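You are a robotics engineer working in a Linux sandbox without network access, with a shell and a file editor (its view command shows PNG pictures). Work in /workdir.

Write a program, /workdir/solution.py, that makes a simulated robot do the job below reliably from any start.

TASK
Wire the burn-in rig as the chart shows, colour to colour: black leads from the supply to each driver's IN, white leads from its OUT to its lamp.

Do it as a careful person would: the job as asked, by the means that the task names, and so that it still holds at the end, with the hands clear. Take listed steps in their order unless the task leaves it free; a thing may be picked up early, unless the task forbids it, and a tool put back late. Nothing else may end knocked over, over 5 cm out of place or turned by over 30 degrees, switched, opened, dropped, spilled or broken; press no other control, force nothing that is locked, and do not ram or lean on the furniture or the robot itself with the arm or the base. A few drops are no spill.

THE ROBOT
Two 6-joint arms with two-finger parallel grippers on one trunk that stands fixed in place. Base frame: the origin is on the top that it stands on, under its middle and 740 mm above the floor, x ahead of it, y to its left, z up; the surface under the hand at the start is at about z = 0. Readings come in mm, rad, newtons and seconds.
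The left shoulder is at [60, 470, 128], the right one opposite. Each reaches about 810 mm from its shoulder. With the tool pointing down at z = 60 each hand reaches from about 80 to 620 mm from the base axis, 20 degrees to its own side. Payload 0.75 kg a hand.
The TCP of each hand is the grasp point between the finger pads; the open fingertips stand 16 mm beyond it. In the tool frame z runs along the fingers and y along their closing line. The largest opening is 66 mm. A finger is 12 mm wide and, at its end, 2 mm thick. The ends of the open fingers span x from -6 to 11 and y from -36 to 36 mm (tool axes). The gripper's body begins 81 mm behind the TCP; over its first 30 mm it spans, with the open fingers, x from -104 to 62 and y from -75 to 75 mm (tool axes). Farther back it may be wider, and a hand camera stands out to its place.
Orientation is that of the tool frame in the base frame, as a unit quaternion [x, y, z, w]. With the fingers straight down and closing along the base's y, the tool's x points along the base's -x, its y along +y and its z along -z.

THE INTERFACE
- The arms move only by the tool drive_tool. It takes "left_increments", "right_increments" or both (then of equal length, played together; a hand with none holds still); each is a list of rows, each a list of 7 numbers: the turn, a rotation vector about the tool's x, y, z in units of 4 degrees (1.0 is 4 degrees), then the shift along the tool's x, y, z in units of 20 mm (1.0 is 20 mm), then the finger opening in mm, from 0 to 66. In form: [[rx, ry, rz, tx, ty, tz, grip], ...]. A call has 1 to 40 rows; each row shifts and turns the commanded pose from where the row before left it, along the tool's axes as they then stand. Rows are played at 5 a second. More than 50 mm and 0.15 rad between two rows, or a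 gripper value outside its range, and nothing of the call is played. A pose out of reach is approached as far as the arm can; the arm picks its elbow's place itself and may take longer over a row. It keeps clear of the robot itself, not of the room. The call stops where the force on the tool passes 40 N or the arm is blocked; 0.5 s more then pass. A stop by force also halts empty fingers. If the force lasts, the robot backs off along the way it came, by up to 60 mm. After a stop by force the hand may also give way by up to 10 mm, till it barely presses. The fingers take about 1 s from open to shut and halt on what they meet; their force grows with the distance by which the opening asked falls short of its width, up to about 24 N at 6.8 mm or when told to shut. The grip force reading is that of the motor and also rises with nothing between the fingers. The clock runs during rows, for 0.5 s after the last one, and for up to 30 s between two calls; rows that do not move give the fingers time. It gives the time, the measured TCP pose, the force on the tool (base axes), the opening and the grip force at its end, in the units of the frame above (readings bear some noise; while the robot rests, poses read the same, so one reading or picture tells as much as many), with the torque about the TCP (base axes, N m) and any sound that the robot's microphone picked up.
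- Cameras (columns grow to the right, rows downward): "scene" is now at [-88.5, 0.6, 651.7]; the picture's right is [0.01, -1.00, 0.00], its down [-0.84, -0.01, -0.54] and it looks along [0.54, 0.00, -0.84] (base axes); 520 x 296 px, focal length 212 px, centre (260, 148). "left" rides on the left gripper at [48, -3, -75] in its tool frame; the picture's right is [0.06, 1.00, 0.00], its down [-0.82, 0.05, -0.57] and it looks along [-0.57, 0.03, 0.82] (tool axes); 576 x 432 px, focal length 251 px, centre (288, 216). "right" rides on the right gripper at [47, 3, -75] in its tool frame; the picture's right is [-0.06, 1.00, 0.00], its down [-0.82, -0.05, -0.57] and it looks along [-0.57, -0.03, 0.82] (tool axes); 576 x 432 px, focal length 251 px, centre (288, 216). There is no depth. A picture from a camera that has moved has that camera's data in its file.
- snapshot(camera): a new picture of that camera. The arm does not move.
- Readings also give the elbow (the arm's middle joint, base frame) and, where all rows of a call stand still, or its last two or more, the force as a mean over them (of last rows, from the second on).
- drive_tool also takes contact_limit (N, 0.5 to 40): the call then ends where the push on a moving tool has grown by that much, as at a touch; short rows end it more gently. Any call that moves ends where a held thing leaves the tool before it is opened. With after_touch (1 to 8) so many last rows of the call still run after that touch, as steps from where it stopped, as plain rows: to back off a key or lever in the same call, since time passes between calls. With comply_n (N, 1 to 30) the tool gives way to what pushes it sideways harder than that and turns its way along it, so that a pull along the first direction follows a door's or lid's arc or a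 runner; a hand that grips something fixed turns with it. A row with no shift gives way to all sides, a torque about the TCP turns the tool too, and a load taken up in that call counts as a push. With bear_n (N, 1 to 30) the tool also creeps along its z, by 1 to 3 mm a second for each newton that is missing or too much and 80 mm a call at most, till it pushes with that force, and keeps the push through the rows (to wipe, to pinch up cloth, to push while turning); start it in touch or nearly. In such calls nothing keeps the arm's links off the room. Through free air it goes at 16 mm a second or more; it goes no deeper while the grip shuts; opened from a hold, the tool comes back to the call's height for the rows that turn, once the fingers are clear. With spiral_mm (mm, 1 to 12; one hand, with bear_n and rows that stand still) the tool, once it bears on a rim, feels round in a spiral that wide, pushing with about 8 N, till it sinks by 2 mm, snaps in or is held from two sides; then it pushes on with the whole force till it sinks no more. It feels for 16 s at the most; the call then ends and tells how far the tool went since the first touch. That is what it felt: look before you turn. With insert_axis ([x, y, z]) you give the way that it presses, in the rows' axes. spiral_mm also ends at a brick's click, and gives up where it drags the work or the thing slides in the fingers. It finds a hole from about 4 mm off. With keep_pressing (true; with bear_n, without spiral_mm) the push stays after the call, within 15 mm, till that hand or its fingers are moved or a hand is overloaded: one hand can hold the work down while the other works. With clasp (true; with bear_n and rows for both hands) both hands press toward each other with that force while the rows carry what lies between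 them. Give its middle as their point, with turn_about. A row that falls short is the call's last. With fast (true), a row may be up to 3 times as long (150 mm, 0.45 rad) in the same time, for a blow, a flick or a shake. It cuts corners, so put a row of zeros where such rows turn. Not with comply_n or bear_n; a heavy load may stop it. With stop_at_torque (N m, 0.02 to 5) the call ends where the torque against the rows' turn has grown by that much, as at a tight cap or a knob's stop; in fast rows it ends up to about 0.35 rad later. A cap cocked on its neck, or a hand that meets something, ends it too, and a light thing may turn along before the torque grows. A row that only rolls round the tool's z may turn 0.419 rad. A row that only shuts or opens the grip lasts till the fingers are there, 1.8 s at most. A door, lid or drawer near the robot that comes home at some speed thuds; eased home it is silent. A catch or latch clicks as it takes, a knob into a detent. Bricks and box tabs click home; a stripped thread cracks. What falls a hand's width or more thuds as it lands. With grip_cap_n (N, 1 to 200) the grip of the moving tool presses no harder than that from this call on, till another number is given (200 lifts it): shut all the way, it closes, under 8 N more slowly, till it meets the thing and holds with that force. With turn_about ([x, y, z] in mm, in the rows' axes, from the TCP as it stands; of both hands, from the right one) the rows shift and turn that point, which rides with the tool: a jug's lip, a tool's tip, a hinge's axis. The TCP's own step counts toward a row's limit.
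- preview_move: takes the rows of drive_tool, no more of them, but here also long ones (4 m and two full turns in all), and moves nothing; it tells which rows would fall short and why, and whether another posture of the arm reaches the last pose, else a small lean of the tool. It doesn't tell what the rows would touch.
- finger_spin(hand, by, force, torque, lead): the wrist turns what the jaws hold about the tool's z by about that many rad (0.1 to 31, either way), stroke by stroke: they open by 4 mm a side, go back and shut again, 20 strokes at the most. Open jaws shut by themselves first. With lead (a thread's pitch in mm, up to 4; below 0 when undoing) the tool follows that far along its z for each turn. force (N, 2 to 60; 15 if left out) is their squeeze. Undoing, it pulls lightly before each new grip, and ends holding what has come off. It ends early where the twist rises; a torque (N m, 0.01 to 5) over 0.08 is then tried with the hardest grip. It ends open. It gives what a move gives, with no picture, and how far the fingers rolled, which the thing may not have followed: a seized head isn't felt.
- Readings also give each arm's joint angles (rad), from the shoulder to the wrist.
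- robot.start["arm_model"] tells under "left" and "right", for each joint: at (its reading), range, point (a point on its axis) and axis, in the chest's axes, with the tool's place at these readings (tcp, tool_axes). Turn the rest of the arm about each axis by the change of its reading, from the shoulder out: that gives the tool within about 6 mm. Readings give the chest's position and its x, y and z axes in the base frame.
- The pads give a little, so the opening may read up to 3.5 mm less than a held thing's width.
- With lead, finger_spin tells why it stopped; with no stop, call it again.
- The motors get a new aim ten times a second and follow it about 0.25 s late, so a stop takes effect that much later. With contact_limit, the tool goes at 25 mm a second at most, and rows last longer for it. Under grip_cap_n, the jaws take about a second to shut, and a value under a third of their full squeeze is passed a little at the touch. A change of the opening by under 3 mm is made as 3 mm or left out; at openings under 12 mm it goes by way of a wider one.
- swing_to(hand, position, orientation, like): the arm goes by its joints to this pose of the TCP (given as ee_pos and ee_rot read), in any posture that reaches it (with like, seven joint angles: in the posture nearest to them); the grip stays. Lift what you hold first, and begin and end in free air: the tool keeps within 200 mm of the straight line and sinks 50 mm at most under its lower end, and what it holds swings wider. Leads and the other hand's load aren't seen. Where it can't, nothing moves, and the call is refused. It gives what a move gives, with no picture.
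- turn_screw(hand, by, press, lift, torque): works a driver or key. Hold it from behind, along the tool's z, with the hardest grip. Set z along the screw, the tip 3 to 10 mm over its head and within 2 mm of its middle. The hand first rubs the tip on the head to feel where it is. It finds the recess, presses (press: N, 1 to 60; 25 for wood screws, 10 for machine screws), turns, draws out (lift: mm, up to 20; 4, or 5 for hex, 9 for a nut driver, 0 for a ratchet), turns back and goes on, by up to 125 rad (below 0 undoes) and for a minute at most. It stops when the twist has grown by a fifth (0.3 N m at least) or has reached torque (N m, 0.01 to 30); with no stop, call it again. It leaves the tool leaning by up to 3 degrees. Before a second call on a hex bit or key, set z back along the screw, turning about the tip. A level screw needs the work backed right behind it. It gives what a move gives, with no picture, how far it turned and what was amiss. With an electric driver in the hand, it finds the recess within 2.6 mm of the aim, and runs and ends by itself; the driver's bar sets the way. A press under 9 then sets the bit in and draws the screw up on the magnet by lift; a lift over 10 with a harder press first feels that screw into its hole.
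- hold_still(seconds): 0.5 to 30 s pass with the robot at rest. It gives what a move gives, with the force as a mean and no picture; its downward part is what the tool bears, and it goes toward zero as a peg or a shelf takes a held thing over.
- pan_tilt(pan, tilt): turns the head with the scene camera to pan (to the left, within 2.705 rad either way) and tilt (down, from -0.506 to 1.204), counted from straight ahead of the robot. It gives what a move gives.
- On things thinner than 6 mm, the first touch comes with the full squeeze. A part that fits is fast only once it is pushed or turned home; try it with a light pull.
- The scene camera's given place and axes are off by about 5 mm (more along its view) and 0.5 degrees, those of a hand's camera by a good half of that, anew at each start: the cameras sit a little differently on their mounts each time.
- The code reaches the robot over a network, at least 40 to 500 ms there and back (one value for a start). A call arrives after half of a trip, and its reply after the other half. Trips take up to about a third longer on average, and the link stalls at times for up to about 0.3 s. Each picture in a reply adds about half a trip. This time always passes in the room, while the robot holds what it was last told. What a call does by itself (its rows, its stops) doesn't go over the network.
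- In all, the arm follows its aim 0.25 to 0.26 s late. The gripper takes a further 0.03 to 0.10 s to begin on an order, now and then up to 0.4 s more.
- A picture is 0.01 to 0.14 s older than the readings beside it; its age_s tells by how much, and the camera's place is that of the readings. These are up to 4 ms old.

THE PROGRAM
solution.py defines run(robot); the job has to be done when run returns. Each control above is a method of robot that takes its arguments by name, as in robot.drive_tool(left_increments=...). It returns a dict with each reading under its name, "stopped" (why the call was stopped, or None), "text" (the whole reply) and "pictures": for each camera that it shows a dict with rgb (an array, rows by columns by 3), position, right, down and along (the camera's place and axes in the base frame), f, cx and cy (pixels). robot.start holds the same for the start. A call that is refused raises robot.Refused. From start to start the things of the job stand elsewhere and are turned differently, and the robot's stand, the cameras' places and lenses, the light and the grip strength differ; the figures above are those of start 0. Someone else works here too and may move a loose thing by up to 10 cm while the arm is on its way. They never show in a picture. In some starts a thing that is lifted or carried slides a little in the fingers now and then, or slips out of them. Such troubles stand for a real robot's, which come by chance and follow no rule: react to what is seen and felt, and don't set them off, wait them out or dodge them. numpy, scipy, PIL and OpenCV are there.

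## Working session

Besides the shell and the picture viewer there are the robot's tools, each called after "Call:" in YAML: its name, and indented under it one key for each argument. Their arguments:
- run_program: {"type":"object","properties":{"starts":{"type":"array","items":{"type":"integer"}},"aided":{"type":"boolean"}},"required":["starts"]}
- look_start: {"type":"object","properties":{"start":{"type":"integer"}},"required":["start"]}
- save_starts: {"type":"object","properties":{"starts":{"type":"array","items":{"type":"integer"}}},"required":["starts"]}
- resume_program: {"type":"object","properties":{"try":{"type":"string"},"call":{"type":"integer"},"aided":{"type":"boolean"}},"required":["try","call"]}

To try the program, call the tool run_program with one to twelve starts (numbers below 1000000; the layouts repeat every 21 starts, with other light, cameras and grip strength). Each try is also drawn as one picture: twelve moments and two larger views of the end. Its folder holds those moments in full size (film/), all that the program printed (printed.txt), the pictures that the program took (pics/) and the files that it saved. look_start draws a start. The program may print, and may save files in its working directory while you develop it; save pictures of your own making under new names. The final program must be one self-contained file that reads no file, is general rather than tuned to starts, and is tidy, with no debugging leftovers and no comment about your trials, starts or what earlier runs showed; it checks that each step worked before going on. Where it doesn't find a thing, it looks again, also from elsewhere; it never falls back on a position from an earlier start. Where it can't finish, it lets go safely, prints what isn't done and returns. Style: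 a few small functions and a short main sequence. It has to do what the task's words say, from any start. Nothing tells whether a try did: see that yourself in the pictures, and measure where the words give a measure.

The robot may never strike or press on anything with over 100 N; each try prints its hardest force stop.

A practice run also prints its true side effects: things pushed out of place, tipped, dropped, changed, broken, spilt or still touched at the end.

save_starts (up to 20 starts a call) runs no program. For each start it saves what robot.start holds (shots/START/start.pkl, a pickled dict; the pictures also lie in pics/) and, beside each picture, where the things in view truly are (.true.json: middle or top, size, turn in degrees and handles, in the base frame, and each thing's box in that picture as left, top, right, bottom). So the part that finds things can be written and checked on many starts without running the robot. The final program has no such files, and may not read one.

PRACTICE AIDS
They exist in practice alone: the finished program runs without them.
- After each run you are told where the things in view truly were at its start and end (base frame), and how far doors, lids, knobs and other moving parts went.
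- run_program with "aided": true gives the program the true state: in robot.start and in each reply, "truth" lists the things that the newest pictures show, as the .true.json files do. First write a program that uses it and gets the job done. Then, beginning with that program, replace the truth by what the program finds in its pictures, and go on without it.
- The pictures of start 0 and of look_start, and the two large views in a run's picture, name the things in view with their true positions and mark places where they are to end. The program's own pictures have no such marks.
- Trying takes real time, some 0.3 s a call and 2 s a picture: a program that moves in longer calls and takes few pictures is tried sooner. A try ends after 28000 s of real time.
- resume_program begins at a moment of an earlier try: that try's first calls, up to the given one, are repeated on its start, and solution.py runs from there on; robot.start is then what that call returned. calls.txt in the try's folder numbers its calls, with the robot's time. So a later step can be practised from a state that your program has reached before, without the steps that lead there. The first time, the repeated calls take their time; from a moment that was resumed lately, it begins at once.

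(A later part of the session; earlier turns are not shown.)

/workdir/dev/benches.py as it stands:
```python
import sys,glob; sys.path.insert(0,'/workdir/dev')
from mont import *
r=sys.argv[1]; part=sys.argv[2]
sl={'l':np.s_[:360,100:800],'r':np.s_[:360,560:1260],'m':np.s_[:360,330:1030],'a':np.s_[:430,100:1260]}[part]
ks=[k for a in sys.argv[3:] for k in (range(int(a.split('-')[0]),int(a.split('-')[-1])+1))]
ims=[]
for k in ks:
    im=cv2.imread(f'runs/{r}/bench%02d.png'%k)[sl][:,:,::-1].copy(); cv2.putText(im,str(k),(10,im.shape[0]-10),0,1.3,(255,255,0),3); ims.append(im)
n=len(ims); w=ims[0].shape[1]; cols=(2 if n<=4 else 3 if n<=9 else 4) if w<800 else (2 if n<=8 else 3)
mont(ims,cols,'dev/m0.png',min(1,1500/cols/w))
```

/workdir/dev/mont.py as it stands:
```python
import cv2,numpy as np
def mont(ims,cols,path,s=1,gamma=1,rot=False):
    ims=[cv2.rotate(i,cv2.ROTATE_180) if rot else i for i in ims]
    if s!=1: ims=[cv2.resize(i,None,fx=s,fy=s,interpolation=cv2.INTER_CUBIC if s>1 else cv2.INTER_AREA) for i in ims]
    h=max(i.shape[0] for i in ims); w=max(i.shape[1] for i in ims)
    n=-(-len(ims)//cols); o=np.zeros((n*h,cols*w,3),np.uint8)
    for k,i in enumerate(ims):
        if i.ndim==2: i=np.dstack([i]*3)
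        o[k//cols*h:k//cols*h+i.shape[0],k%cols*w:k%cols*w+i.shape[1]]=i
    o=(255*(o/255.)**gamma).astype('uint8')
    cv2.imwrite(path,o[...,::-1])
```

View /workdir/dev/m0.png

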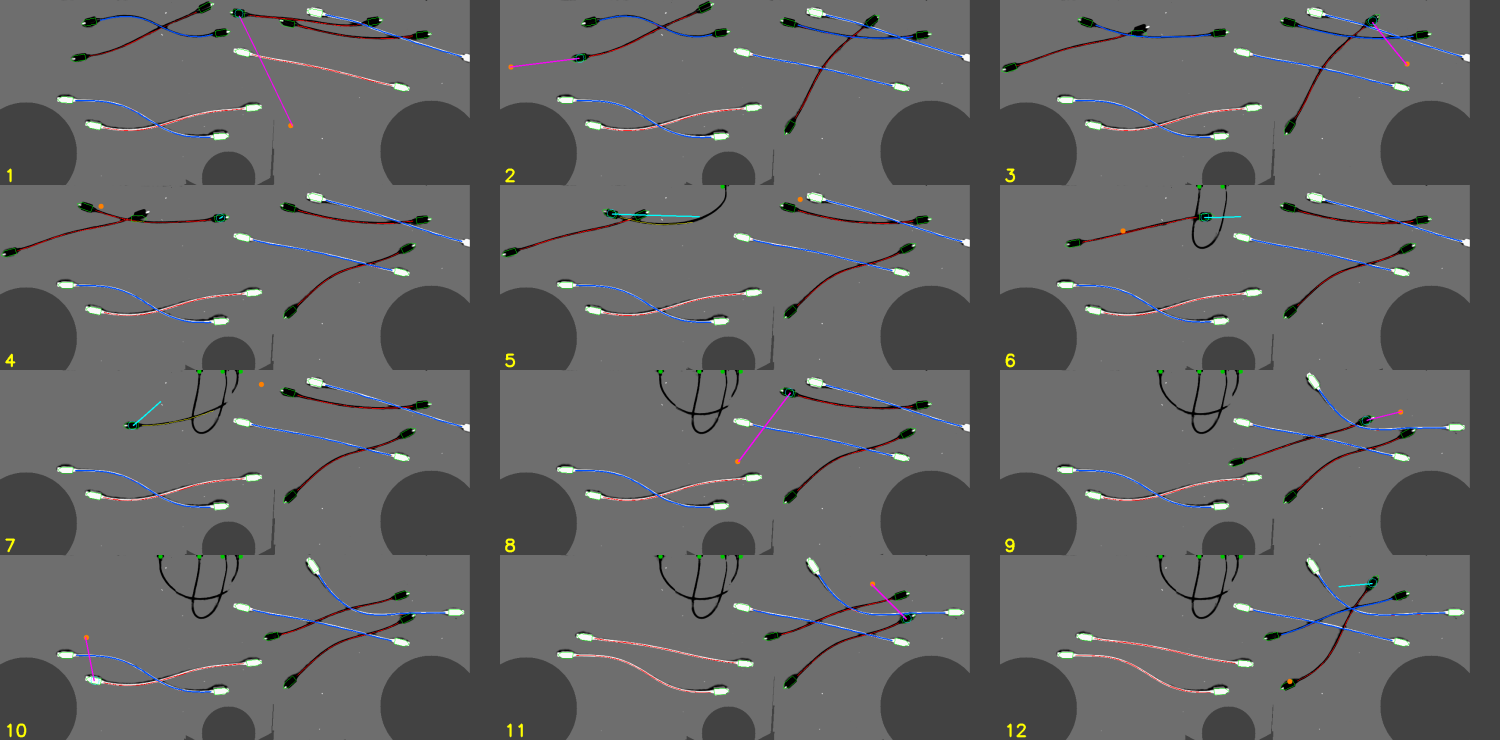

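```bash
cd /workdir && python3 dev/benches.py 029_start16 a 20-31 && sed -n '/== cycle 23/,/== cycle 32/p' runs/029_start16/detail.txt | cut -c1-170
```

```text
== cycle 23 filled 9 t 2276.8 call 1401 real 1195
  leads white 7 [403]
   height [-149.  -222.7] [-129.1 -420.   236. ] 6.0
   height [-149.  -222.7] [-144.8 -179.9   80. ] 3.8
  pile white [-129.1 -420. ] on white [-144.8 -179.9]
  job l white plug [-225.8  128.2 -112.7] lean 0.0 -> 249 [-75 249   0   0]
   close [ 0.1 -0.9  0. ] crowding 0.00
   held 12.8 off [ 0.2 -1.2 -0.8 -0.4  0.4  0.2]
   in hand [-0.9 -0.  10.2] -> [ 1.6 -0.2  8.4] pitch -4 gap 12.8 hole [ 0.  -0.  -0.1]
   felt 3.5
   press True 8.3 [1.2, -1.2, 1.1]
== cycle 24 filled 10 t 2393.4 call 1476 real 1266
  leads white 6 []
   height [-120.2 -406. ] [-144.8 -179.9   80. ] nan
   height [-120.2 -406. ] [-129.3 -420.4  236. ] 3.8
  job r white plug [-129.3 -420.4 -124. ] lean 0.0 -> -403 [ -75 -403    0    0]
   close [-2.4 -1.1  4.5] crowding 0.00
   held 11.0 off [-1.9  0.   1.1 -0.1  0.1  0.1]
   rolled None [-113.6 -433.2  106.  -119.6    0.4  -49.6] 23.9
  TROUBLE in do : a flat plug lay on its side
== cycle 25 filled 10 t 2415.2 call 1528 real 1308
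  leads white 6 []
   height [-122.4 -404.4] [-144.7 -180.1   80. ] 4.7
   height [-122.4 -404.4] [-131.5 -417.6  234.6] 3.7
  pile white [-144.7 -180.1] on white [-131.5 -417.6]
  job r white plug [-144.7 -180.1   80. ] lean 0.0 -> shift [-205.7  -81.8   58.9    0. ]
   close [-1.3  0.5 -1.5] crowding 0.00
   held 10.8 off [-1.9  1.1 -1.5 -0.3  0.1 -0.1]
   rolled None [-176.3 -176.3  106.9   78.7    0.1  -49. ] 23.8
  TROUBLE in do : a flat plug lay on its side
== cycle 26 filled 10 t 2500.1 call 1583 real 1346
  leads white 6 []
   height [-154.3 -222.4] [-131.6 -417.8  234.9] 7.9
   height [-154.3 -222.4] [-147.9 -178.8   79.5] 3.0
  pile white [-131.6 -417.8] on white [-147.9 -178.8]
  job l white plug [-233.4  423.9  -91.3] lean -22.0 -> shift [-149.9  564.8 -108.4  -11. ]
   close [ 0.6  0.9 -0.8] crowding 0.09
   held 14.0 off [ 1.6 -0.8  0.5 -0.4  0.3  0.8]
== cycle 27 filled 10 t 2643.6 call 1634 real 1384
  leads white 6 []
   height [-118.8 -399.9] [-131.6 -417.8  234.4] 3.0
   height [-118.8 -399.9] [-147.8 -178.9   79.7] nan
  job l white plug [-152.   565.    70.8] lean 0.0 -> 319 [-75 319   0   0]
   close [0.1 0.6 0.8] crowding 0.00
   held 12.8 off [ 0.5 -0.  -0.1 -0.1  0.3 -0.5]
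   in hand [-1.8  0.  10.9] -> [-0.6  0.  10.3] pitch 1 gap 12.8 hole [0.  0.1 0.1]
   felt 2.0
   press True 9.2 [4.0, -3.3, -0.7]
== cycle 28 filled 11 t 2757.3 call 1706 real 1438
  leads white 5 [319]
   height [-117.6 -397.9] [-131.7 -417.9  234.8] 3.1
   height [-117.6 -397.9] [-147.8 -178.7   80.4] nan
  job l white plug [-291.7  181.9  -90. ] lean 0.0 -> 159 [-75 159   0   0]
   close [ 2.4 -1.1  0.8] crowding 0.00
   held 12.8 off [ 0.9 -1.2 -0.7 -0.4  0.2 -0.4]
   in hand [-0.8 -0.  10.3] -> [ 0.3 -0.2  8.2] pitch -1 gap 12.8 hole [ 0.   0.2 -0.1]
   felt 2.5
   press True 9.2 [-0.9, -0.6, -0.5]
== cycle 29 filled 12 t 2874.0 call 1780 real 1494
  leads white 4 []
   height [-152.5 -220.7] [-132.  -417.8  234. ] 8.0
   height [-152.5 -220.7] [-147.9 -179.1   79.1] 3.7
  pile white [-132.  -417.8] on white [-147.9 -179.1]
  job r white plug [-132.  -417.8 -126. ] lean 0.0 -> -403 [ -75 -403    0    0]
   close [-2.1 -1.3  5.2] crowding 0.00
   held 10.8 off [-0.1 -0.5  0.3 -0.2 -0.2 -0.1]
   rolled None [-114.9 -430.   104.1 -121.5   -0.5  -49.8] 23.8
  TROUBLE in do : a flat plug lay on its side
== cycle 30 filled 12 t 2895.8 call 1832 real 1527
  leads white 4 []
   height [-119.8 -396.7] [-134.5 -416.3  233.2] 3.9
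   height [-119.8 -396.7] [-147.9 -178.1   81.1] nan
  job r white plug [-147.9 -178.1   81.1] lean 0.0 -> shift [-188.   -80.1   86.7    0. ]
   close [-1.3 -0.6  0. ] crowding 0.00
   held 10.8 off [ 0.1 -2.7 -1.   0.1  0.2 -0. ]
   rolled None [-178.8 -176.7  105.3   81.5    0.4  -49.2] 23.8
  TROUBLE in do : a flat plug lay on its side
== cycle 31 filled 12 t 2979.0 call 1884 real 1557
  leads white 4 []
   height [-153.8 -217.4] [-134.4 -416.1  233.3] 7.0
   height [-153.8 -217.4] [-147.9 -175.4   79.4] 4.1
  pile white [-134.4 -416.1] on white [-147.9 -175.4]
  job r white plug [-134.4 -416.1 -126.7] lean 0.0 -> -403 [ -75 -403    0    0]
   close [-2.1 -0.3  1.5] crowding 0.00
   held 11.0 off [-0.2  0.3  0.8 -0.  -0.1  0.6]
   rolled None [-117.3 -427.6  105.6 -125.6   -0.3  -49.3] 23.8
  TROUBLE in do : a flat plug lay on its side
== cycle 32 filled 12 t 3058.3 call 1935 real 1590
```

View /workdir/dev/m0.png

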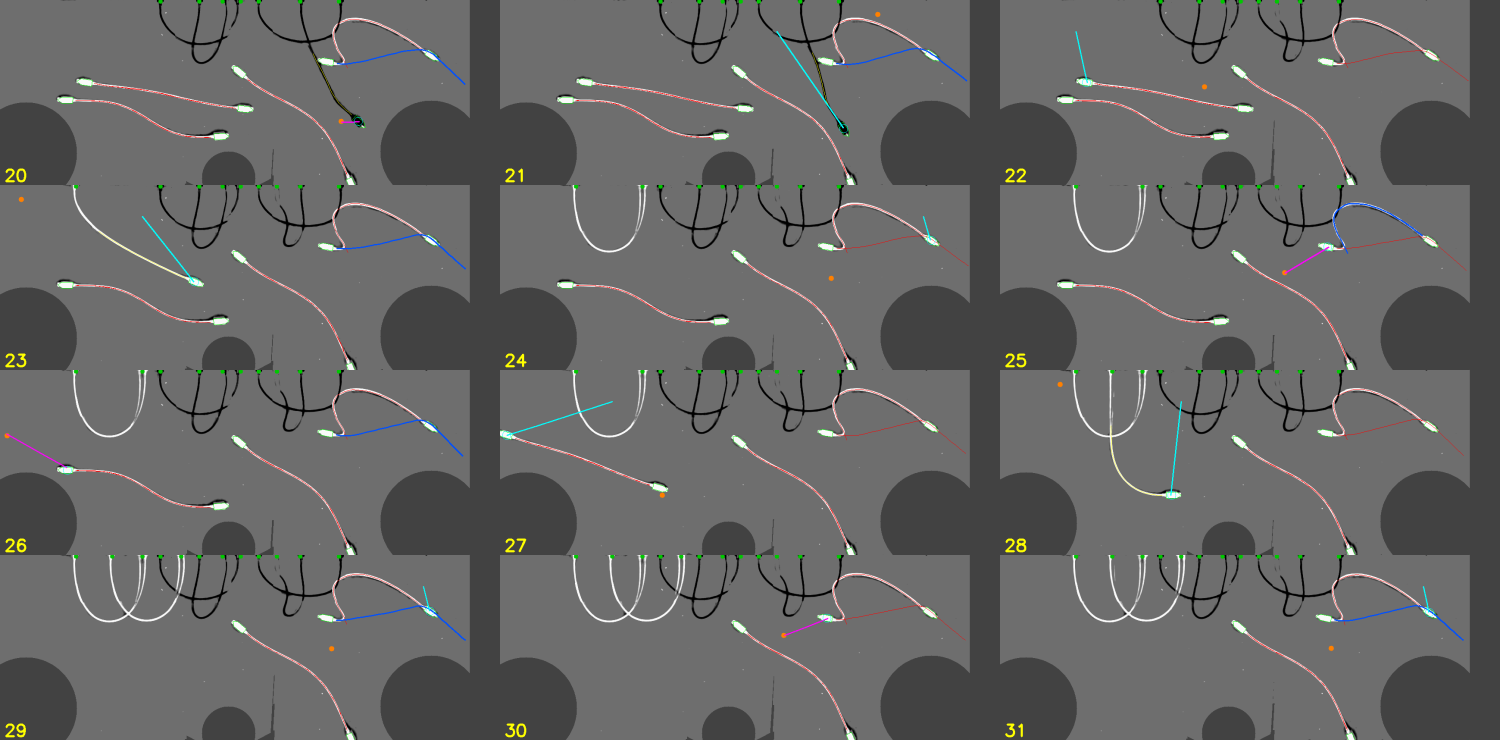

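```bash
cd /workdir && python3 dev/benches.py 029_start16 r 11-22 && sed -n '/== cycle 11/,/== cycle 22/p' runs/029_start16/detail.txt | grep -v "height\|leads" | cut -c1-150
```

```text
== cycle 11 filled 4 t 1134.2 call 701 real 605
  pile black [ -95.2 -349.9] on white [-123.6   14.3]
  pile black [ -95.2 -349.9] on white [-134.7 -474.9]
  pile black [-148.4 -364.2] on white [-123.6   14.3]
  job r black plug [-148.4 -364.2  -62. ] lean 0.0 -> shift [ -70.  -282.9  -40.     0. ]
   close [-1.4 -0.9 -2.2] crowding 0.20
   held 12.8 off [-0.3  0.9  0.8 -0.2 -0.2  0.5]
== cycle 12 filled 4 t 1155.8 call 745 real 639
  pile black [ -65.9 -284.3] on black [ -95.2 -350.1]
  pile black [ -95.2 -350.1] on white [-123.7   14.2]
  pile black [ -95.2 -350.1] on white [-134.7 -474.8]
  pile black [ -65.9 -284.3] on white [-123.7   14.2]
  pile black [ -65.9 -284.3] on white [-134.7 -474.8]
  job r black plug [ -65.9 -284.3  -36.4] lean 0.0 -> -207 [ -75 -207    0    0]
   close [-1.9 -0.8 -3. ] crowding 0.00
   held 13.0 off [ 0.1  0.5 -1.1 -0.1 -0.1  0.1]
   in hand [-2.3 -0.   9.9] -> [-2.9 -0.1  9.3] pitch 2 gap 12.8 hole [ 0.  -0.2  0.2]
   felt 2.6
   press True 8.8 [0.3, 1.3, -2.9]
== cycle 13 filled 5 t 1225.9 call 814 real 700
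  pile black [ -94.9 -351.2] on white [-123.7   14.1]
  pile black [ -94.9 -351.2] on white [ -28.  -147.4]
  job r black plug [-296.   -89.7  149.3] lean 0.0 -> -21 [-75 -21   0   0]
   close [-0.1 -1.7  0.8] crowding 0.00
   held 12.8 off [ 0.5 -0.5 -0.2 -0.3  0.2  0. ]
   in hand [-2.6 -0.  10.8] -> [-1.1 -0.  10.2] pitch 1 gap 12.8 hole [ 0.  -0.1  0.1]
   felt 2.8
   press True 9.5 [-4.3, -4.9, -5.8]
== cycle 14 filled 6 t 1339.6 call 882 real 758
  pile black [ -95.6 -349.1] on white [-124.    13.6]
  pile black [ -95.6 -349.1] on white [ -28.5 -147.3]
  job r black plug [ -95.6 -349.1  -71.1] lean 0.0 -> shift [-275.7 -227.1  -85.8    0. ]
   close [-1.3 -0.9 -3. ] crowding 0.02
   held 12.8 off [ 1.5 -0.1 -0.7 -0.1 -0.3  0.7]
== cycle 15 filled 6 t 1455.0 call 927 real 792
  no way r [-200.4 -349.2   18.3   76.9    0.    12. ] [-200.4 -349.2   70.    76.9    0.    12. ]
  job r white plug [-203.2 -346.5   76.9] lean 22.0 -> shift [-401.9 -109.9   53.3   11. ]
   close [-0.1 -1.1 -0.8] crowding 0.00
   held 14.0 off [ 1.1  0.9  2.4  0.2  0.5 -0.8]
== cycle 16 filled 6 t 1529.8 call 973 real 825
  pile white [-120.6   19. ] on black [-189.3  -50.9]
  job r white plug [ -28.  -147.4   32.9] lean -22.0 -> shift [-131.6 -207.5   58.5  -11. ]
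   close [-2.8 -0.4  2.2] crowding 0.00
   held 14.6 off [-0.1  0.4  1.6  0.1  0.4  0.2]
== cycle 17 filled 6 t 1604.9 call 1019 real 866
  pile white [-120.6   19. ] on black [-187.1  -54.3]
  pile white [-129.4 -420.3] on white [-145.7 -183.6]
  job r white plug [-414.  -110.    44.9] lean 0.0 -> shift [-415.5 -231.3   40.3    0. ]
   close [6.  0.5 1.5] crowding 0.00
   held 13.0 off [ 1.2 -0.8  0.5  0.1  0.   0. ]
== cycle 18 filled 6 t 1679.7 call 1070 real 905
  pile white [-422.  -231.8] on black [-197.9  -53.9]
  job l white plug [-132.2    1.1 -128.3] lean 0.0 -> shift [-170.8   22.5 -134.7    0. ]
   close [-1.   0.2  0.8] crowding 0.00
   held 12.8 off [-0.4 -1.3 -0.   0.   0.5  0.2]
== cycle 19 filled 6 t 1832.5 call 1129 real 947
  pile white [-145.7 -183.8] on white [-129.4 -420.1]
  job r black plug [-197.8  -54.2  122.9] lean 0.0 -> -117 [ -75 -117    0    0]
   close [-6.4 -2.9 -2.2] crowding 0.38
   held 12.8 off [ 1.7 -2.3 -1.   0.1 -0.2 -0.3]
   in hand [-4.9  0.  12.5] -> [-3.6  0.  12.8] pitch -0 gap 12.8 hole [ 0.  -0.3  0. ]
   felt 3.1
   press True 10.2 [1.5, 3.3, -0.3]
== cycle 20 filled 7 t 1854.0 call 1204 real 1021
  pile white [-129.1 -420.1] on white [-144.5 -180.5]
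  job r black plug [-282.6 -251.6   47.4] lean 0.0 -> shift [-284.5 -212.3   20.9    0. ]
   close [ 0.7  1.6 -1.5] crowding 0.00
   held 12.8 off [-0.9  0.5 -0.2 -0.2  0.3 -0. ]
== cycle 21 filled 7 t 1977.3 call 1256 real 1057
  pile white [-129.1 -420. ] on white [-143.8 -179.4]
  job r black plug [-299.4 -217.5  214.1] lean 0.0 -> -63 [-75 -63   0   0]
   close [ 1.3  1.6 -1.5] crowding 0.00
   held 12.8 off [-0.1 -0.7  0.1  0.3 -0.2 -0.2]
   in hand [-1.5 -0.  11.1] -> [-0.9  0.  10.8] pitch 1 gap 13.0 hole [ 0.  -0.1  0.2]
   felt 2.7
   press True 9.7 [4.6, 8.4, 5.0]
== cycle 22 filled 8 t 2056.6 call 1331 real 1131
```

View /workdir/dev/m0.png

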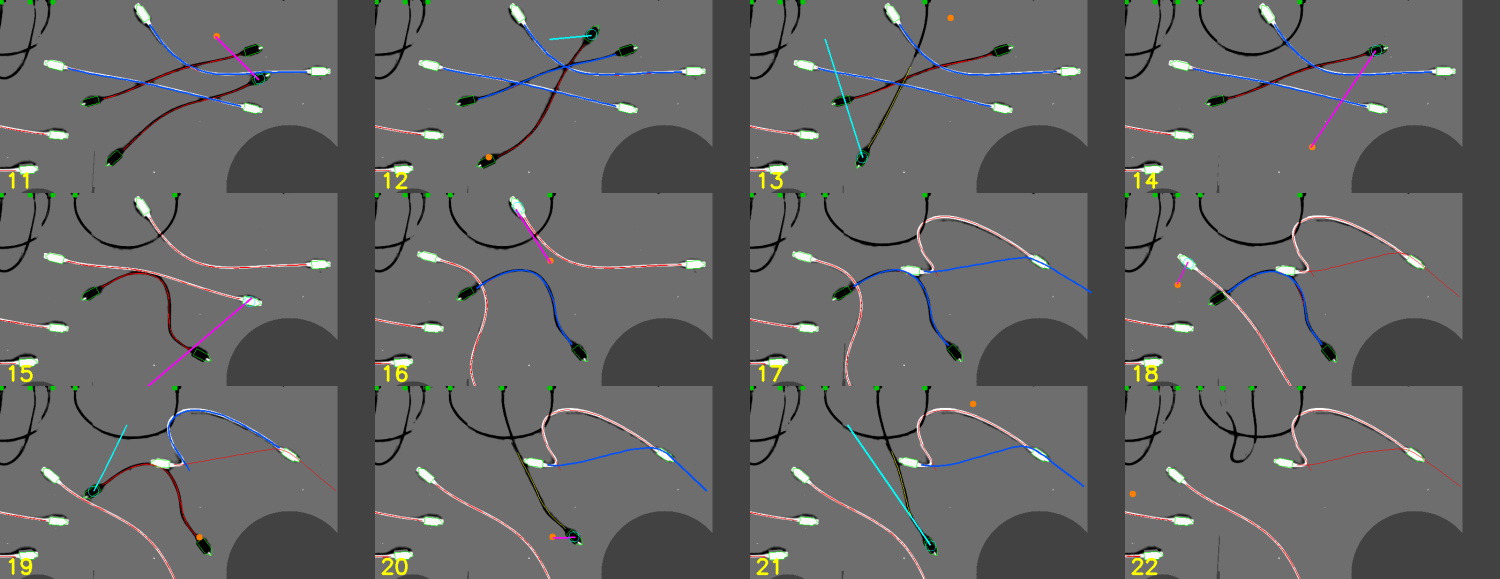

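```bash
cd /workdir && python3 dev/benches.py 029_start11 r 8-13 21-26 && sed -n '/== cycle 8 /,/== cycle 24/p' runs/029_start11/detail.txt | grep -v "height\|leads\|pile\|TROUBLE" | cut -c1-150 | head -70; ls runs/029_start14/film
```

```text
== cycle 8 filled 4 t 760.5 call 480 real 398
  job r white plug [-115.6 -499.5 -102.9] lean 0.0 -> shift [-134.9 -437.6 -111.     0. ]
   close [-1.1 -2.7 -1.5] crowding 0.00
   held 12.9 off [ 0.2 -0.3  0.2 -0.   0.   0.2]
== cycle 9 filled 4 t 780.8 call 531 real 437
  job r white cable [ -16.2 -147.3   98. ] lean -32.0 -> shift [-201.6 -190.7  102.5  -32. ]
   close [-1.1 -0.2  0. ] crowding 0.00
   held 0.0 off [-0.4 -0.2  5.2 -0.2 -0.2 -0.3]
== cycle 10 filled 4 t 861.9 call 581 real 472
  job r black plug [-97.3 -15.6  31.5] lean 0.0 -> shift [-178.6   42.8   51.6    0. ]
   close [-1.  -1.8  0. ] crowding 0.00
   held 12.9 off [ 0.3 -0.3  1.1  0.4  0.3  0.2]
== cycle 11 filled 4 t 939.5 call 636 real 515
  job r black plug [-360.3 -188.8   24.6] lean 0.0 -> shift [-381.5 -230.4   53.2    0. ]
   close [ 0.6  0.8 -0.8] crowding 0.00
   held 12.9 off [-0.2  1.1  0.4 -0.1  0.2  0.1]
== cycle 12 filled 4 t 1023.8 call 680 real 548
  job r white cable [ -12.2 -167.9   97.5] lean -32.0 -> shift [-218.4 -151.    99.6  -32. ]
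   close [0.8 0.1 0. ] crowding 0.00
   held 0.0 off [ 0.4 -0.   5.3  0.2  0.2 -0.6]
== cycle 13 filled 4 t 1091.0 call 723 real 585
  job r white cable [  -9.  -256.8   82. ] lean -32.0 -> shift [-213.9 -237.5   83.5  -32. ]
   close [ 1.2 -0.2  0. ] crowding 0.00
   held 0.0 off [ 0.4 -0.   5.1 -0.3  0.2 -0.5]
== cycle 14 filled 4 t 1163.0 call 766 real 620
  job r white cable [ -14.8 -147.9   97.6] lean -32.0 -> shift [-221.7 -131.    99.6  -32. ]
   close [-0.8 -0.1 -0. ] crowding 0.00
   held 0.0 off [ 0.7 -0.3  5.3 -0.5 -0.  -0.8]
== cycle 15 filled 4 t 1234.2 call 809 real 654
  job r white cable [ -10.8 -165.2   98. ] lean -32.0 -> shift [-217.6 -148.4   99.3  -32. ]
   close [1.1 0.2 0. ] crowding 0.01
   held 0.0 off [ 0.9  0.1  4.9  0.2  0.  -0.4]
== cycle 16 filled 4 t 1301.5 call 852 real 686
  job r white cable [ -11.8 -266.3   74. ] lean -32.0 -> shift [-217.3 -245.9   75.2  -32. ]
   close [ 0.9 -0.3  0. ] crowding 0.00
   held 0.0 off [-0.3  0.4  4.7  0.1  0.3 -0.4]
   inspected 4
== cycle 17 filled 4 t 1429.2 call 905 real 719
  job r white cable [ -13.1 -145.7   98.8] lean -32.0 -> shift [-220.9 -129.    99.3  -32. ]
   close [-0.3 -0.1  0. ] crowding 0.00
   held 0.0 off [-0.9 -0.8  4.5  0.1  0.1 -0.3]
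== cycle 18 filled 4 t 1457.4 call 948 real 746
  job r white cable [ -12.1 -264.    72. ] lean -32.0 -> shift [-222.9 -243.2   71.2  -32. ]
   close [ 1.  -0.3  0. ] crowding 0.00
   held 0.0 off [ 0.3  0.8  4.9 -0.1  0.2 -0.6]
== cycle 19 filled 4 t 1523.8 call 991 real 775
  job r white cable [ -12.5 -266.5   72. ] lean -32.0 -> shift [-223.6 -245.7   71.1  -32. ]
   close [ 0.5 -0.2  0. ] crowding 0.00
   held 0.0 off [-0.9  0.4  4.9 -0.4  0.5 -0.6]
== cycle 20 filled 4 t 1590.0 call 1034 real 802
  job r white cable [ -12.5 -266.2   72. ] lean -32.0 -> shift [-223.5 -245.4   71.1  -32. ]
   close [ 0.6 -0.2  0. ] crowding 0.00
   held 0.0 off [-1.   1.2  4.7 -0.2  0.4 -0.4]
== cycle 21 filled 4 t 1655.8 call 1077 real 832
  job r white cable [ -12.5 -266.2   72. ] lean -32.0 -> shift [-223.6 -245.4   71.   -32. ]
   close [ 0.8 -0.3  0. ] crowding 0.00
   held 0.0 off [-0.   1.   4.8 -0.1  0.3 -0.8]
== cycle 22 filled 4 t 1721.5 call 1122 real 863
  job r white cable [ -11.4 -145.7  100. ] lean -32.0 -> shift [-220.  -129.1   99.1  -32. ]
   close [-0.2 -0.   0. ] crowding 0.00
   held 2.4 off [-0.4  0.3  4.5 -0.   0.3 -0.2]
== cycle 23 filled 4 t 1789.0 call 1166 real 899
  job r black plug [-193.1   22.1   50.9] lean 0.0 -> -117 [ -75 -117    0    0]
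   close [-1.7 -1.7  1.5] crowding 0.00
   held 12.9 off [-0.2 -0.8  1.   0.  -0.5 -0.2]
   in hand [-2.9  0.  12. ] -> [-2.9 -0.  11.7] pitch 1 gap 12.9 hole [0.  0.2 0.1]
   felt 2.6
   press True 9.3 [2.7, 2.1, -4.7]
== cycle 24 filled 5 t 1860.8 call 1234 real 958
00_0s.png
01_74s.png
02_134s.png
03_282s.png
04_434s.png
05_747s.png
06_923s.png
07_1269s.png
08_1563s.png
09_2141s.png
10_2501s.png
11_2818s.png
```

View /workdir/dev/m0.png

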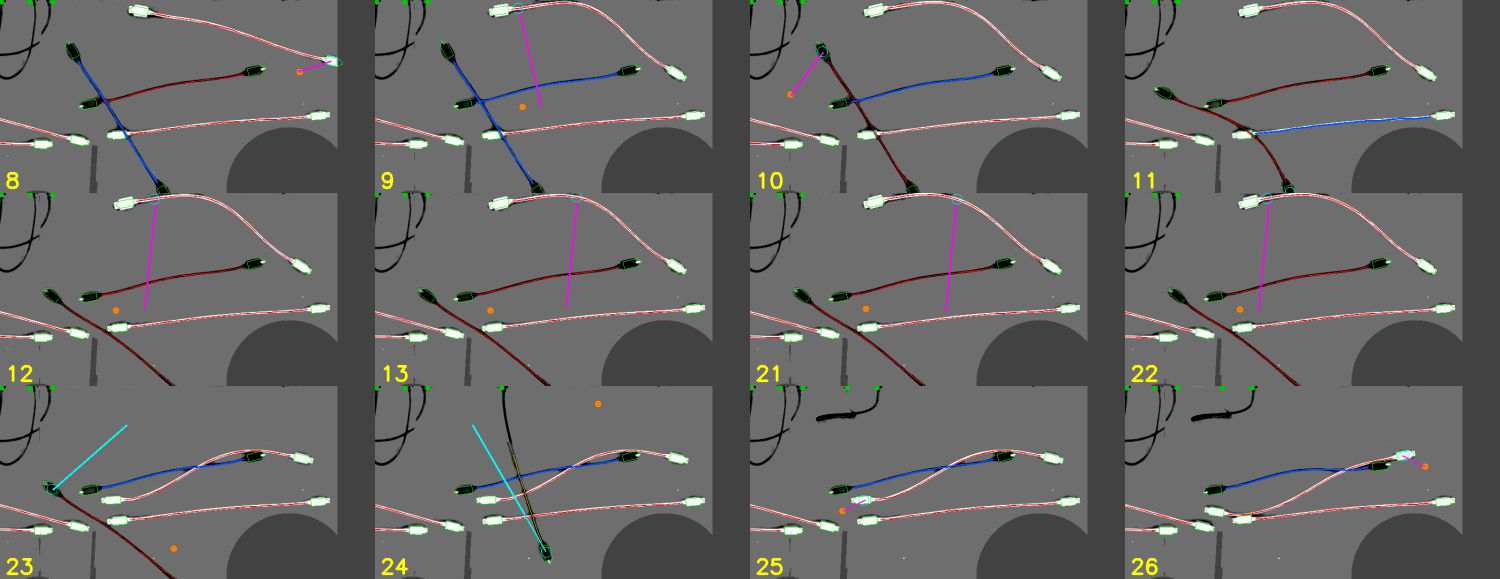

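```bash
cd /workdir && sed -n '/== cycle 12 /,/== cycle 13/p' runs/029_start11/fine.txt | grep -v "sweep\|views_ac\|park" | cut -c1-150 | tail -16; grep -A3 -B8 "SHORT" runs/029_start13/fine.txt | cut -c1-420 | head -30
```

```text
  leads black 4 []
  leads white 8 []
  job r white cable [ -12.2 -167.9   97.5] lean -32.0 -> shift [-218.4 -151.    99.6  -32. ]
     1120.3 look_closely r [ -12.8 -168.1   98.1   97.6   -0.2    0. ] 66.0 [-7.1, -5.5, -0.5]  
   close [0.8 0.1 0. ] crowding 0.00
     1122.4 take_hold r [ -19.5 -169.8   90.3   97.5    0.3  -32. ] 14.4 [6.6, 7.8, -1.3]  
     1124.0 take_hold r [ -19.6 -170.9   30.6   97.4    0.3  -32.2] 14.4 [1.2, 2.0, 3.6]  
     1126.1 take_hold r [ -19.5 -171.    19.2   97.7    0.1  -32.5] 14.1 [-10.5, -4.1, 18.9]  
     1127.1 take_hold r [ -19.3 -170.9   19.5   97.7    0.1  -32.5] 14.6 [-1.2, 1.6, 2.8]  
     1129.2 take_hold r [ -19.2 -170.9   19.7   97.7    0.2  -32.6] 0.0 [0.3, -0.3, 0.7]  
   held 0.0 off [ 0.4 -0.   5.3  0.2  0.2 -0.6]
  TROUBLE in check_hold : the right hand holds 0.0 mm and not 4
     1135.6 stand_clear r [ -18.4 -170.9   21.    97.8    0.3  -32.6] 19.0 [0.5, 1.1, -1.0]  
     1137.4 stand_clear r [ -20.1 -171.9  103.7   98.     0.2  -32.2] 24.0 [0.3, 0.0, -6.6]  
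     1142.3 anchor r [-169.3 -370.   301.7    0.1    0.7    0.4] 65.5 [-0.1, -1.2, 3.2]  
== cycle 13 filled 4 t 1091.0 call 723 real 585
     2320.5 sweep r [-195.6 -335.8  182.5   89.9   -9.4   -0.7] 65.5 [2.9, 6.6, 2.1]  
     2322.3 sweep r [-197.  -422.2  182.6   90.    -9.5   -0.8] 65.5 [4.9, 4.4, 1.1]  
     2324.1 sweep r [-196.4 -506.4  183.8   89.9   -9.7   -1.4] 65.5 [4.0, 2.2, 2.9]  
     2325.8 sweep r [-194.8 -590.6  180.2   90.1  -10.    -0.2] 65.5 [-5.0, 2.5, -2.8]  
     2329.6 park r [-171.3 -469.8  299.9    0.    -0.2    0. ] 65.5 [-4.3, -2.6, -5.8]  
  leads white 2 []
  job r white plug [-340.2 -304.1  -95.6] lean -11.0 -> -403 [ -75 -403    0    0]
     2334.3 look_closely r [-331.  -314.2  109.3  -90.6    0.2    0.1] 65.5 [0.8, 0.7, 3.4]  
  SHORT time: 2334.3
left_ee_pos: [241.4, 415.0, 299.8]
left_ee_rot: [-0.003, 1.0, -0.024, -0.016]
left_wrist_force: [-1.2, -0.2, -0.3]
--
     2369.6 sweep r [-195.2 -337.2  182.8   89.8   -9.3   -0.7] 65.5 [3.7, 5.9, 2.6]  
     2371.4 sweep r [-195.8 -422.9  183.2   90.    -9.4   -0.7] 65.5 [4.2, 4.6, 1.3]  
     2373.1 sweep r [-195.1 -506.5  183.3   89.7   -9.5   -1.5] 65.5 [3.0, 2.4, 2.7]  
     2374.9 sweep r [-193.9 -592.4  180.4   90.1   -9.9    0. ] 65.5 [-4.5, 2.7, -2.1]  
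     2378.4 park r [-170.  -470.7  299.5    0.2   -0.3    0.1] 65.5 [-2.7, -2.0, -5.3]  
  leads white 2 []
  job r white plug [-340.2 -303.5  -96. ] lean -11.0 -> -403 [ -75 -403    0    0]
     2383.2 look_closely r [-329.9 -313.3  110.6  -90.4    0.1    0.1] 65.5 [0.2, 0.6, 3.6]  
  SHORT time: 2383.2
left_ee_pos: [241.6, 415.0, 299.3]
left_ee_rot: [-0.001, 1.0, -0.024, -0.016]
left_wrist_force: [-1.6, 0.9, -1.9]
```

```bash
cd /workdir && python3 - <<'E'
import re,glob
for f in sorted(glob.glob('runs/02[3-9]*/detail.txt')):
    job=None
    for l in open(f):
        if l.startswith('  job'): job=l
        if l.startswith('   held') and job:
            m=re.search(r'job (\w) (\w+) (\w+) \[(.*?)\] lean (\S+)',job)
            if not m: continue
            lean=float(m.group(5)); sp=[float(x) for x in m.group(4).split()]
            off=[float(x) for x in re.search(r'off \[(.*?)\]',l).group(1).split()]
            if abs(lean)>=20 or off[2]>2.6: print(f.split('/')[1],m.group(1),m.group(3),sp,lean,'gap',l.split()[1],'dz',off[2])
E
grep -A32 "SHORT" runs/029_start13/fine.txt | head -5; grep -n -i "short" runs/029_start13/calls.txt | head
```

```text
023_start1 l plug [-18.0, -31.8, -86.0] 32.0 gap 0.0 dz 9.4
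023_start1 l plug [-17.5, 279.8, -94.0] 32.0 gap 0.0 dz 8.5
023_start1 l cable [-13.6, -3.1, -86.0] 32.0 gap 3.0 dz 6.9
023_start1 r plug [-216.6, 0.7, 112.5] 0.0 gap 12.9 dz 5.5
023_start1 r plug [-255.5, -12.5, 142.9] 0.0 gap 12.9 dz 3.5
023_start10 r plug [-96.2, -55.9, 78.0] 0.0 gap 13.0 dz 4.5
023_start10 l plug [-188.8, -18.5, -106.2] 0.0 gap 12.8 dz 2.8
023_start2 l plug [-23.9, 26.3, -86.0] 22.0 gap 14.4 dz 4.7
023_start2 l cable [-133.5, 232.2, -76.9] 0.0 gap 3.4 dz 5.0
023_start3 l plug [-42.3, -22.1, -69.2] 12.0 gap 13.0 dz 3.2
023_start3 r plug [-38.5, -403.1, 97.1] -12.0 gap 12.8 dz 4.3
023_start3 l plug [-19.2, 82.1, -64.8] 32.0 gap 0.0 dz 8.2
023_start3 l cable [-47.0, 160.7, -69.0] 0.0 gap 1.7 dz 3.4
023_start3 l cable [-67.0, 241.1, -94.8] 0.0 gap 2.6 dz 2.8
023_start3 l cable [-68.4, 236.7, -103.5] 0.0 gap 2.6 dz 3.0
023_start3 l cable [-109.0, 163.2, -98.0] 0.0 gap 2.0 dz 2.8
023_start3 l cable [-127.8, 200.0, -95.6] 0.0 gap 2.9 dz 2.8
023_start3 l plug [-70.2, 274.3, -83.1] 0.0 gap 11.0 dz 3.8
023_start3 l cable [-89.8, 218.2, -97.5] 0.0 gap 0.6 dz 2.8
023_start4 r plug [-28.3, -121.6, 78.0] -22.0 gap 14.6 dz 3.4
023_start5 r plug [-41.6, -62.6, 91.5] -12.0 gap 13.3 dz 3.5
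023_start5 r plug [-22.4, -315.0, 107.5] -32.0 gap 0.0 dz 6.1
023_start5 r plug [-15.5, -315.0, 100.0] -32.0 gap 0.0 dz 6.5
023_start5 r plug [-22.4, -302.2, -51.9] 32.0 gap 0.0 dz 4.7
025_start16 r plug [-32.3, 26.3, 80.6] -22.0 gap 14.2 dz 2.3
025_start16 r plug [-30.3, -152.4, 57.1] -22.0 gap 14.6 dz -0.8
025_start16 r plug [-321.8, -112.8, 167.2] 0.0 gap 0.0 dz 9.2
025_start16 r plug [-320.2, -104.4, 161.1] 0.0 gap 0.0 dz 9.6
025_start16 r plug [-319.4, -96.3, 156.0] 0.0 gap 0.0 dz 9.5
025_start16 r plug [-314.9, -88.5, 147.8] 0.0 gap 12.8 dz 7.8
025_start16 l plug [-317.7, 70.7, -86.0] -22.0 gap 14.6 dz 2.9
025_start19 r plug [-29.2, -152.4, 81.8] -22.0 gap 15.1 dz 1.3
025_start19 l cable [-54.6, 130.6, -3.1] 0.0 gap 2.0 dz 3.6
025_start3 l plug [-41.9, -22.0, -69.7] 12.0 gap 13.0 dz 3.2
025_start3 r plug [-38.3, -403.0, 97.4] -12.0 gap 13.0 dz 2.8
025_start3 l plug [-29.4, 108.1, -69.8] 22.0 gap 14.8 dz 1.5
025_start4 r plug [-29.1, -122.1, 78.0] -22.0 gap 14.6 dz 3.5
025_start4 r plug [-259.3, -319.2, 85.3] 22.0 gap 14.4 dz 2.2
025_start4 l plug [-163.0, 525.3, -107.1] -22.0 gap 14.2 dz 2.6
025_start6 l plug [-23.6, 359.2, -91.0] 22.0 gap 14.7 dz 1.3
025_start7 l plug [-196.1, 31.3, -95.3] 0.0 gap 13.0 dz 2.7
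025_start7 l plug [-291.6, 385.1, -83.2] -22.0 gap 14.3 dz 2.7
025_start8 l plug [-325.2, 113.3, 2.0] 0.0 gap 0.0 dz 9.3
025_start8 l plug [-324.5, 110.7, 5.3] 0.0 gap 0.0 dz 14.7
025_start8 l plug [-326.4, 107.5, 0.0] 0.0 gap 0.0 dz 9.6
025_start8 l plug [-325.5, 104.7, 1.0] 0.0 gap 0.0 dz 15.3
025_start8 l plug [-324.5, 102.5, 1.3] 0.0 gap 0.0 dz 14.6
025_start8 l cable [-222.4, 108.2, 3.1] 0.0 gap 2.3 dz 4.7
027_start16 r plug [-32.8, 25.6, 81.0] -22.0 gap 14.8 dz 1.6
028_start14 l plug [-31.0, 44.2, -84.0] 22.0 gap 14.6 dz 1.8
028_start16 r plug [-32.5, 26.0, 80.0] -22.0 gap 14.8 dz 1.1
028_start16 r plug [-31.2, -153.6, 76.3] -22.0 gap 14.8 dz 1.2
029_start11 l plug [-113.9, 23.5, -90.2] 0.0 gap 12.9 dz 5.3
029_start11 l plug [-62.6, 65.5, -88.0] 0.0 gap 12.9 dz 2.7
029_start11 r cable [-16.2, -147.3, 98.0] -32.0 gap 0.0 dz 5.2
029_start11 r cable [-12.2, -167.9, 97.5] -32.0 gap 0.0 dz 5.3
029_start11 r cable [-9.0, -256.8, 82.0] -32.0 gap 0.0 dz 5.1
029_start11 r cable [-14.8, -147.9, 97.6] -32.0 gap 0.0 dz 5.3
029_start11 r cable [-10.8, -165.2, 98.0] -32.0 gap 0.0 dz 4.9
029_start11 r cable [-11.8, -266.3, 74.0] -32.0 gap 0.0 dz 4.7
029_start11 r cable [-13.1, -145.7, 98.8] -32.0 gap 0.0 dz 4.5
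029_start11 r cable [-12.1, -264.0, 72.0] -32.0 gap 0.0 dz 4.9
029_start11 r cable [-12.5, -266.5, 72.0] -32.0 gap 0.0 dz 4.9
029_start11 r cable [-12.5, -266.2, 72.0] -32.0 gap 0.0 dz 4.7
029_start11 r cable [-12.5, -266.2, 72.0] -32.0 gap 0.0 dz 4.8
029_start11 r cable [-11.4, -145.7, 100.0] -32.0 gap 2.4 dz 4.5
029_start12 l plug [-35.0, 413.2, -90.0] 12.0 gap 12.9 dz 3.4
029_start12 l cable [-32.5, 191.6, -72.0] 12.0 gap 2.9 dz 4.6
029_start12 l plug [-355.5, 273.8, -216.0] -22.0 gap 14.4 dz 3.2
029_start12 l plug [-204.7, -97.9, -86.2] 0.0 gap 12.9 dz 3.3
029_start13 l plug [-389.4, 54.4, -65.0] 0.0 gap 13.0 dz 3.2
029_start14 r cable [-22.8, -143.0, 72.2] -22.0 gap 2.7 dz 2.2
029_start15 r plug [-35.1, -93.9, 80.2] -11.0 gap 12.9 dz 4.0
029_start15 l plug [-32.6, 111.4, -92.0] 12.0 gap 12.9 dz 3.1
029_start16 r plug [-32.5, 25.2, 80.8] -22.0 gap 14.8 dz 1.0
029_start16 r plug [-203.2, -346.5, 76.9] 22.0 gap 14.0 dz 2.4
029_start16 r plug [-28.0, -147.4, 32.9] -22.0 gap 14.6 dz 1.6
029_start16 l plug [-233.4, 423.9, -91.3] -22.0 gap 14.0 dz 0.5
029_start17 l plug [-22.3, 20.1, -84.0] 22.0 gap 14.1 dz 5.4
029_start17 r cable [-16.2, -103.9, 78.8] -32.0 gap 3.0 dz 2.3
029_start17 l plug [-259.0, 43.8, -126.9] 0.0 gap 12.9 dz 3.3
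029_start9 r plug [-30.2, -106.6, 83.0] -22.0 gap 14.7 dz 2.0
029_start9 l plug [-317.5, -34.0, -102.0] -22.0 gap 15.0 dz 4.0
  SHORT time: 2334.3
left_ee_pos: [241.4, 415.0, 299.8]
left_ee_rot: [-0.003, 1.0, -0.024, -0.016]
left_wrist_force: [-1.2, -0.2, -0.3]
left_ft_torque: [0.0, -0.03, 0.0]
```

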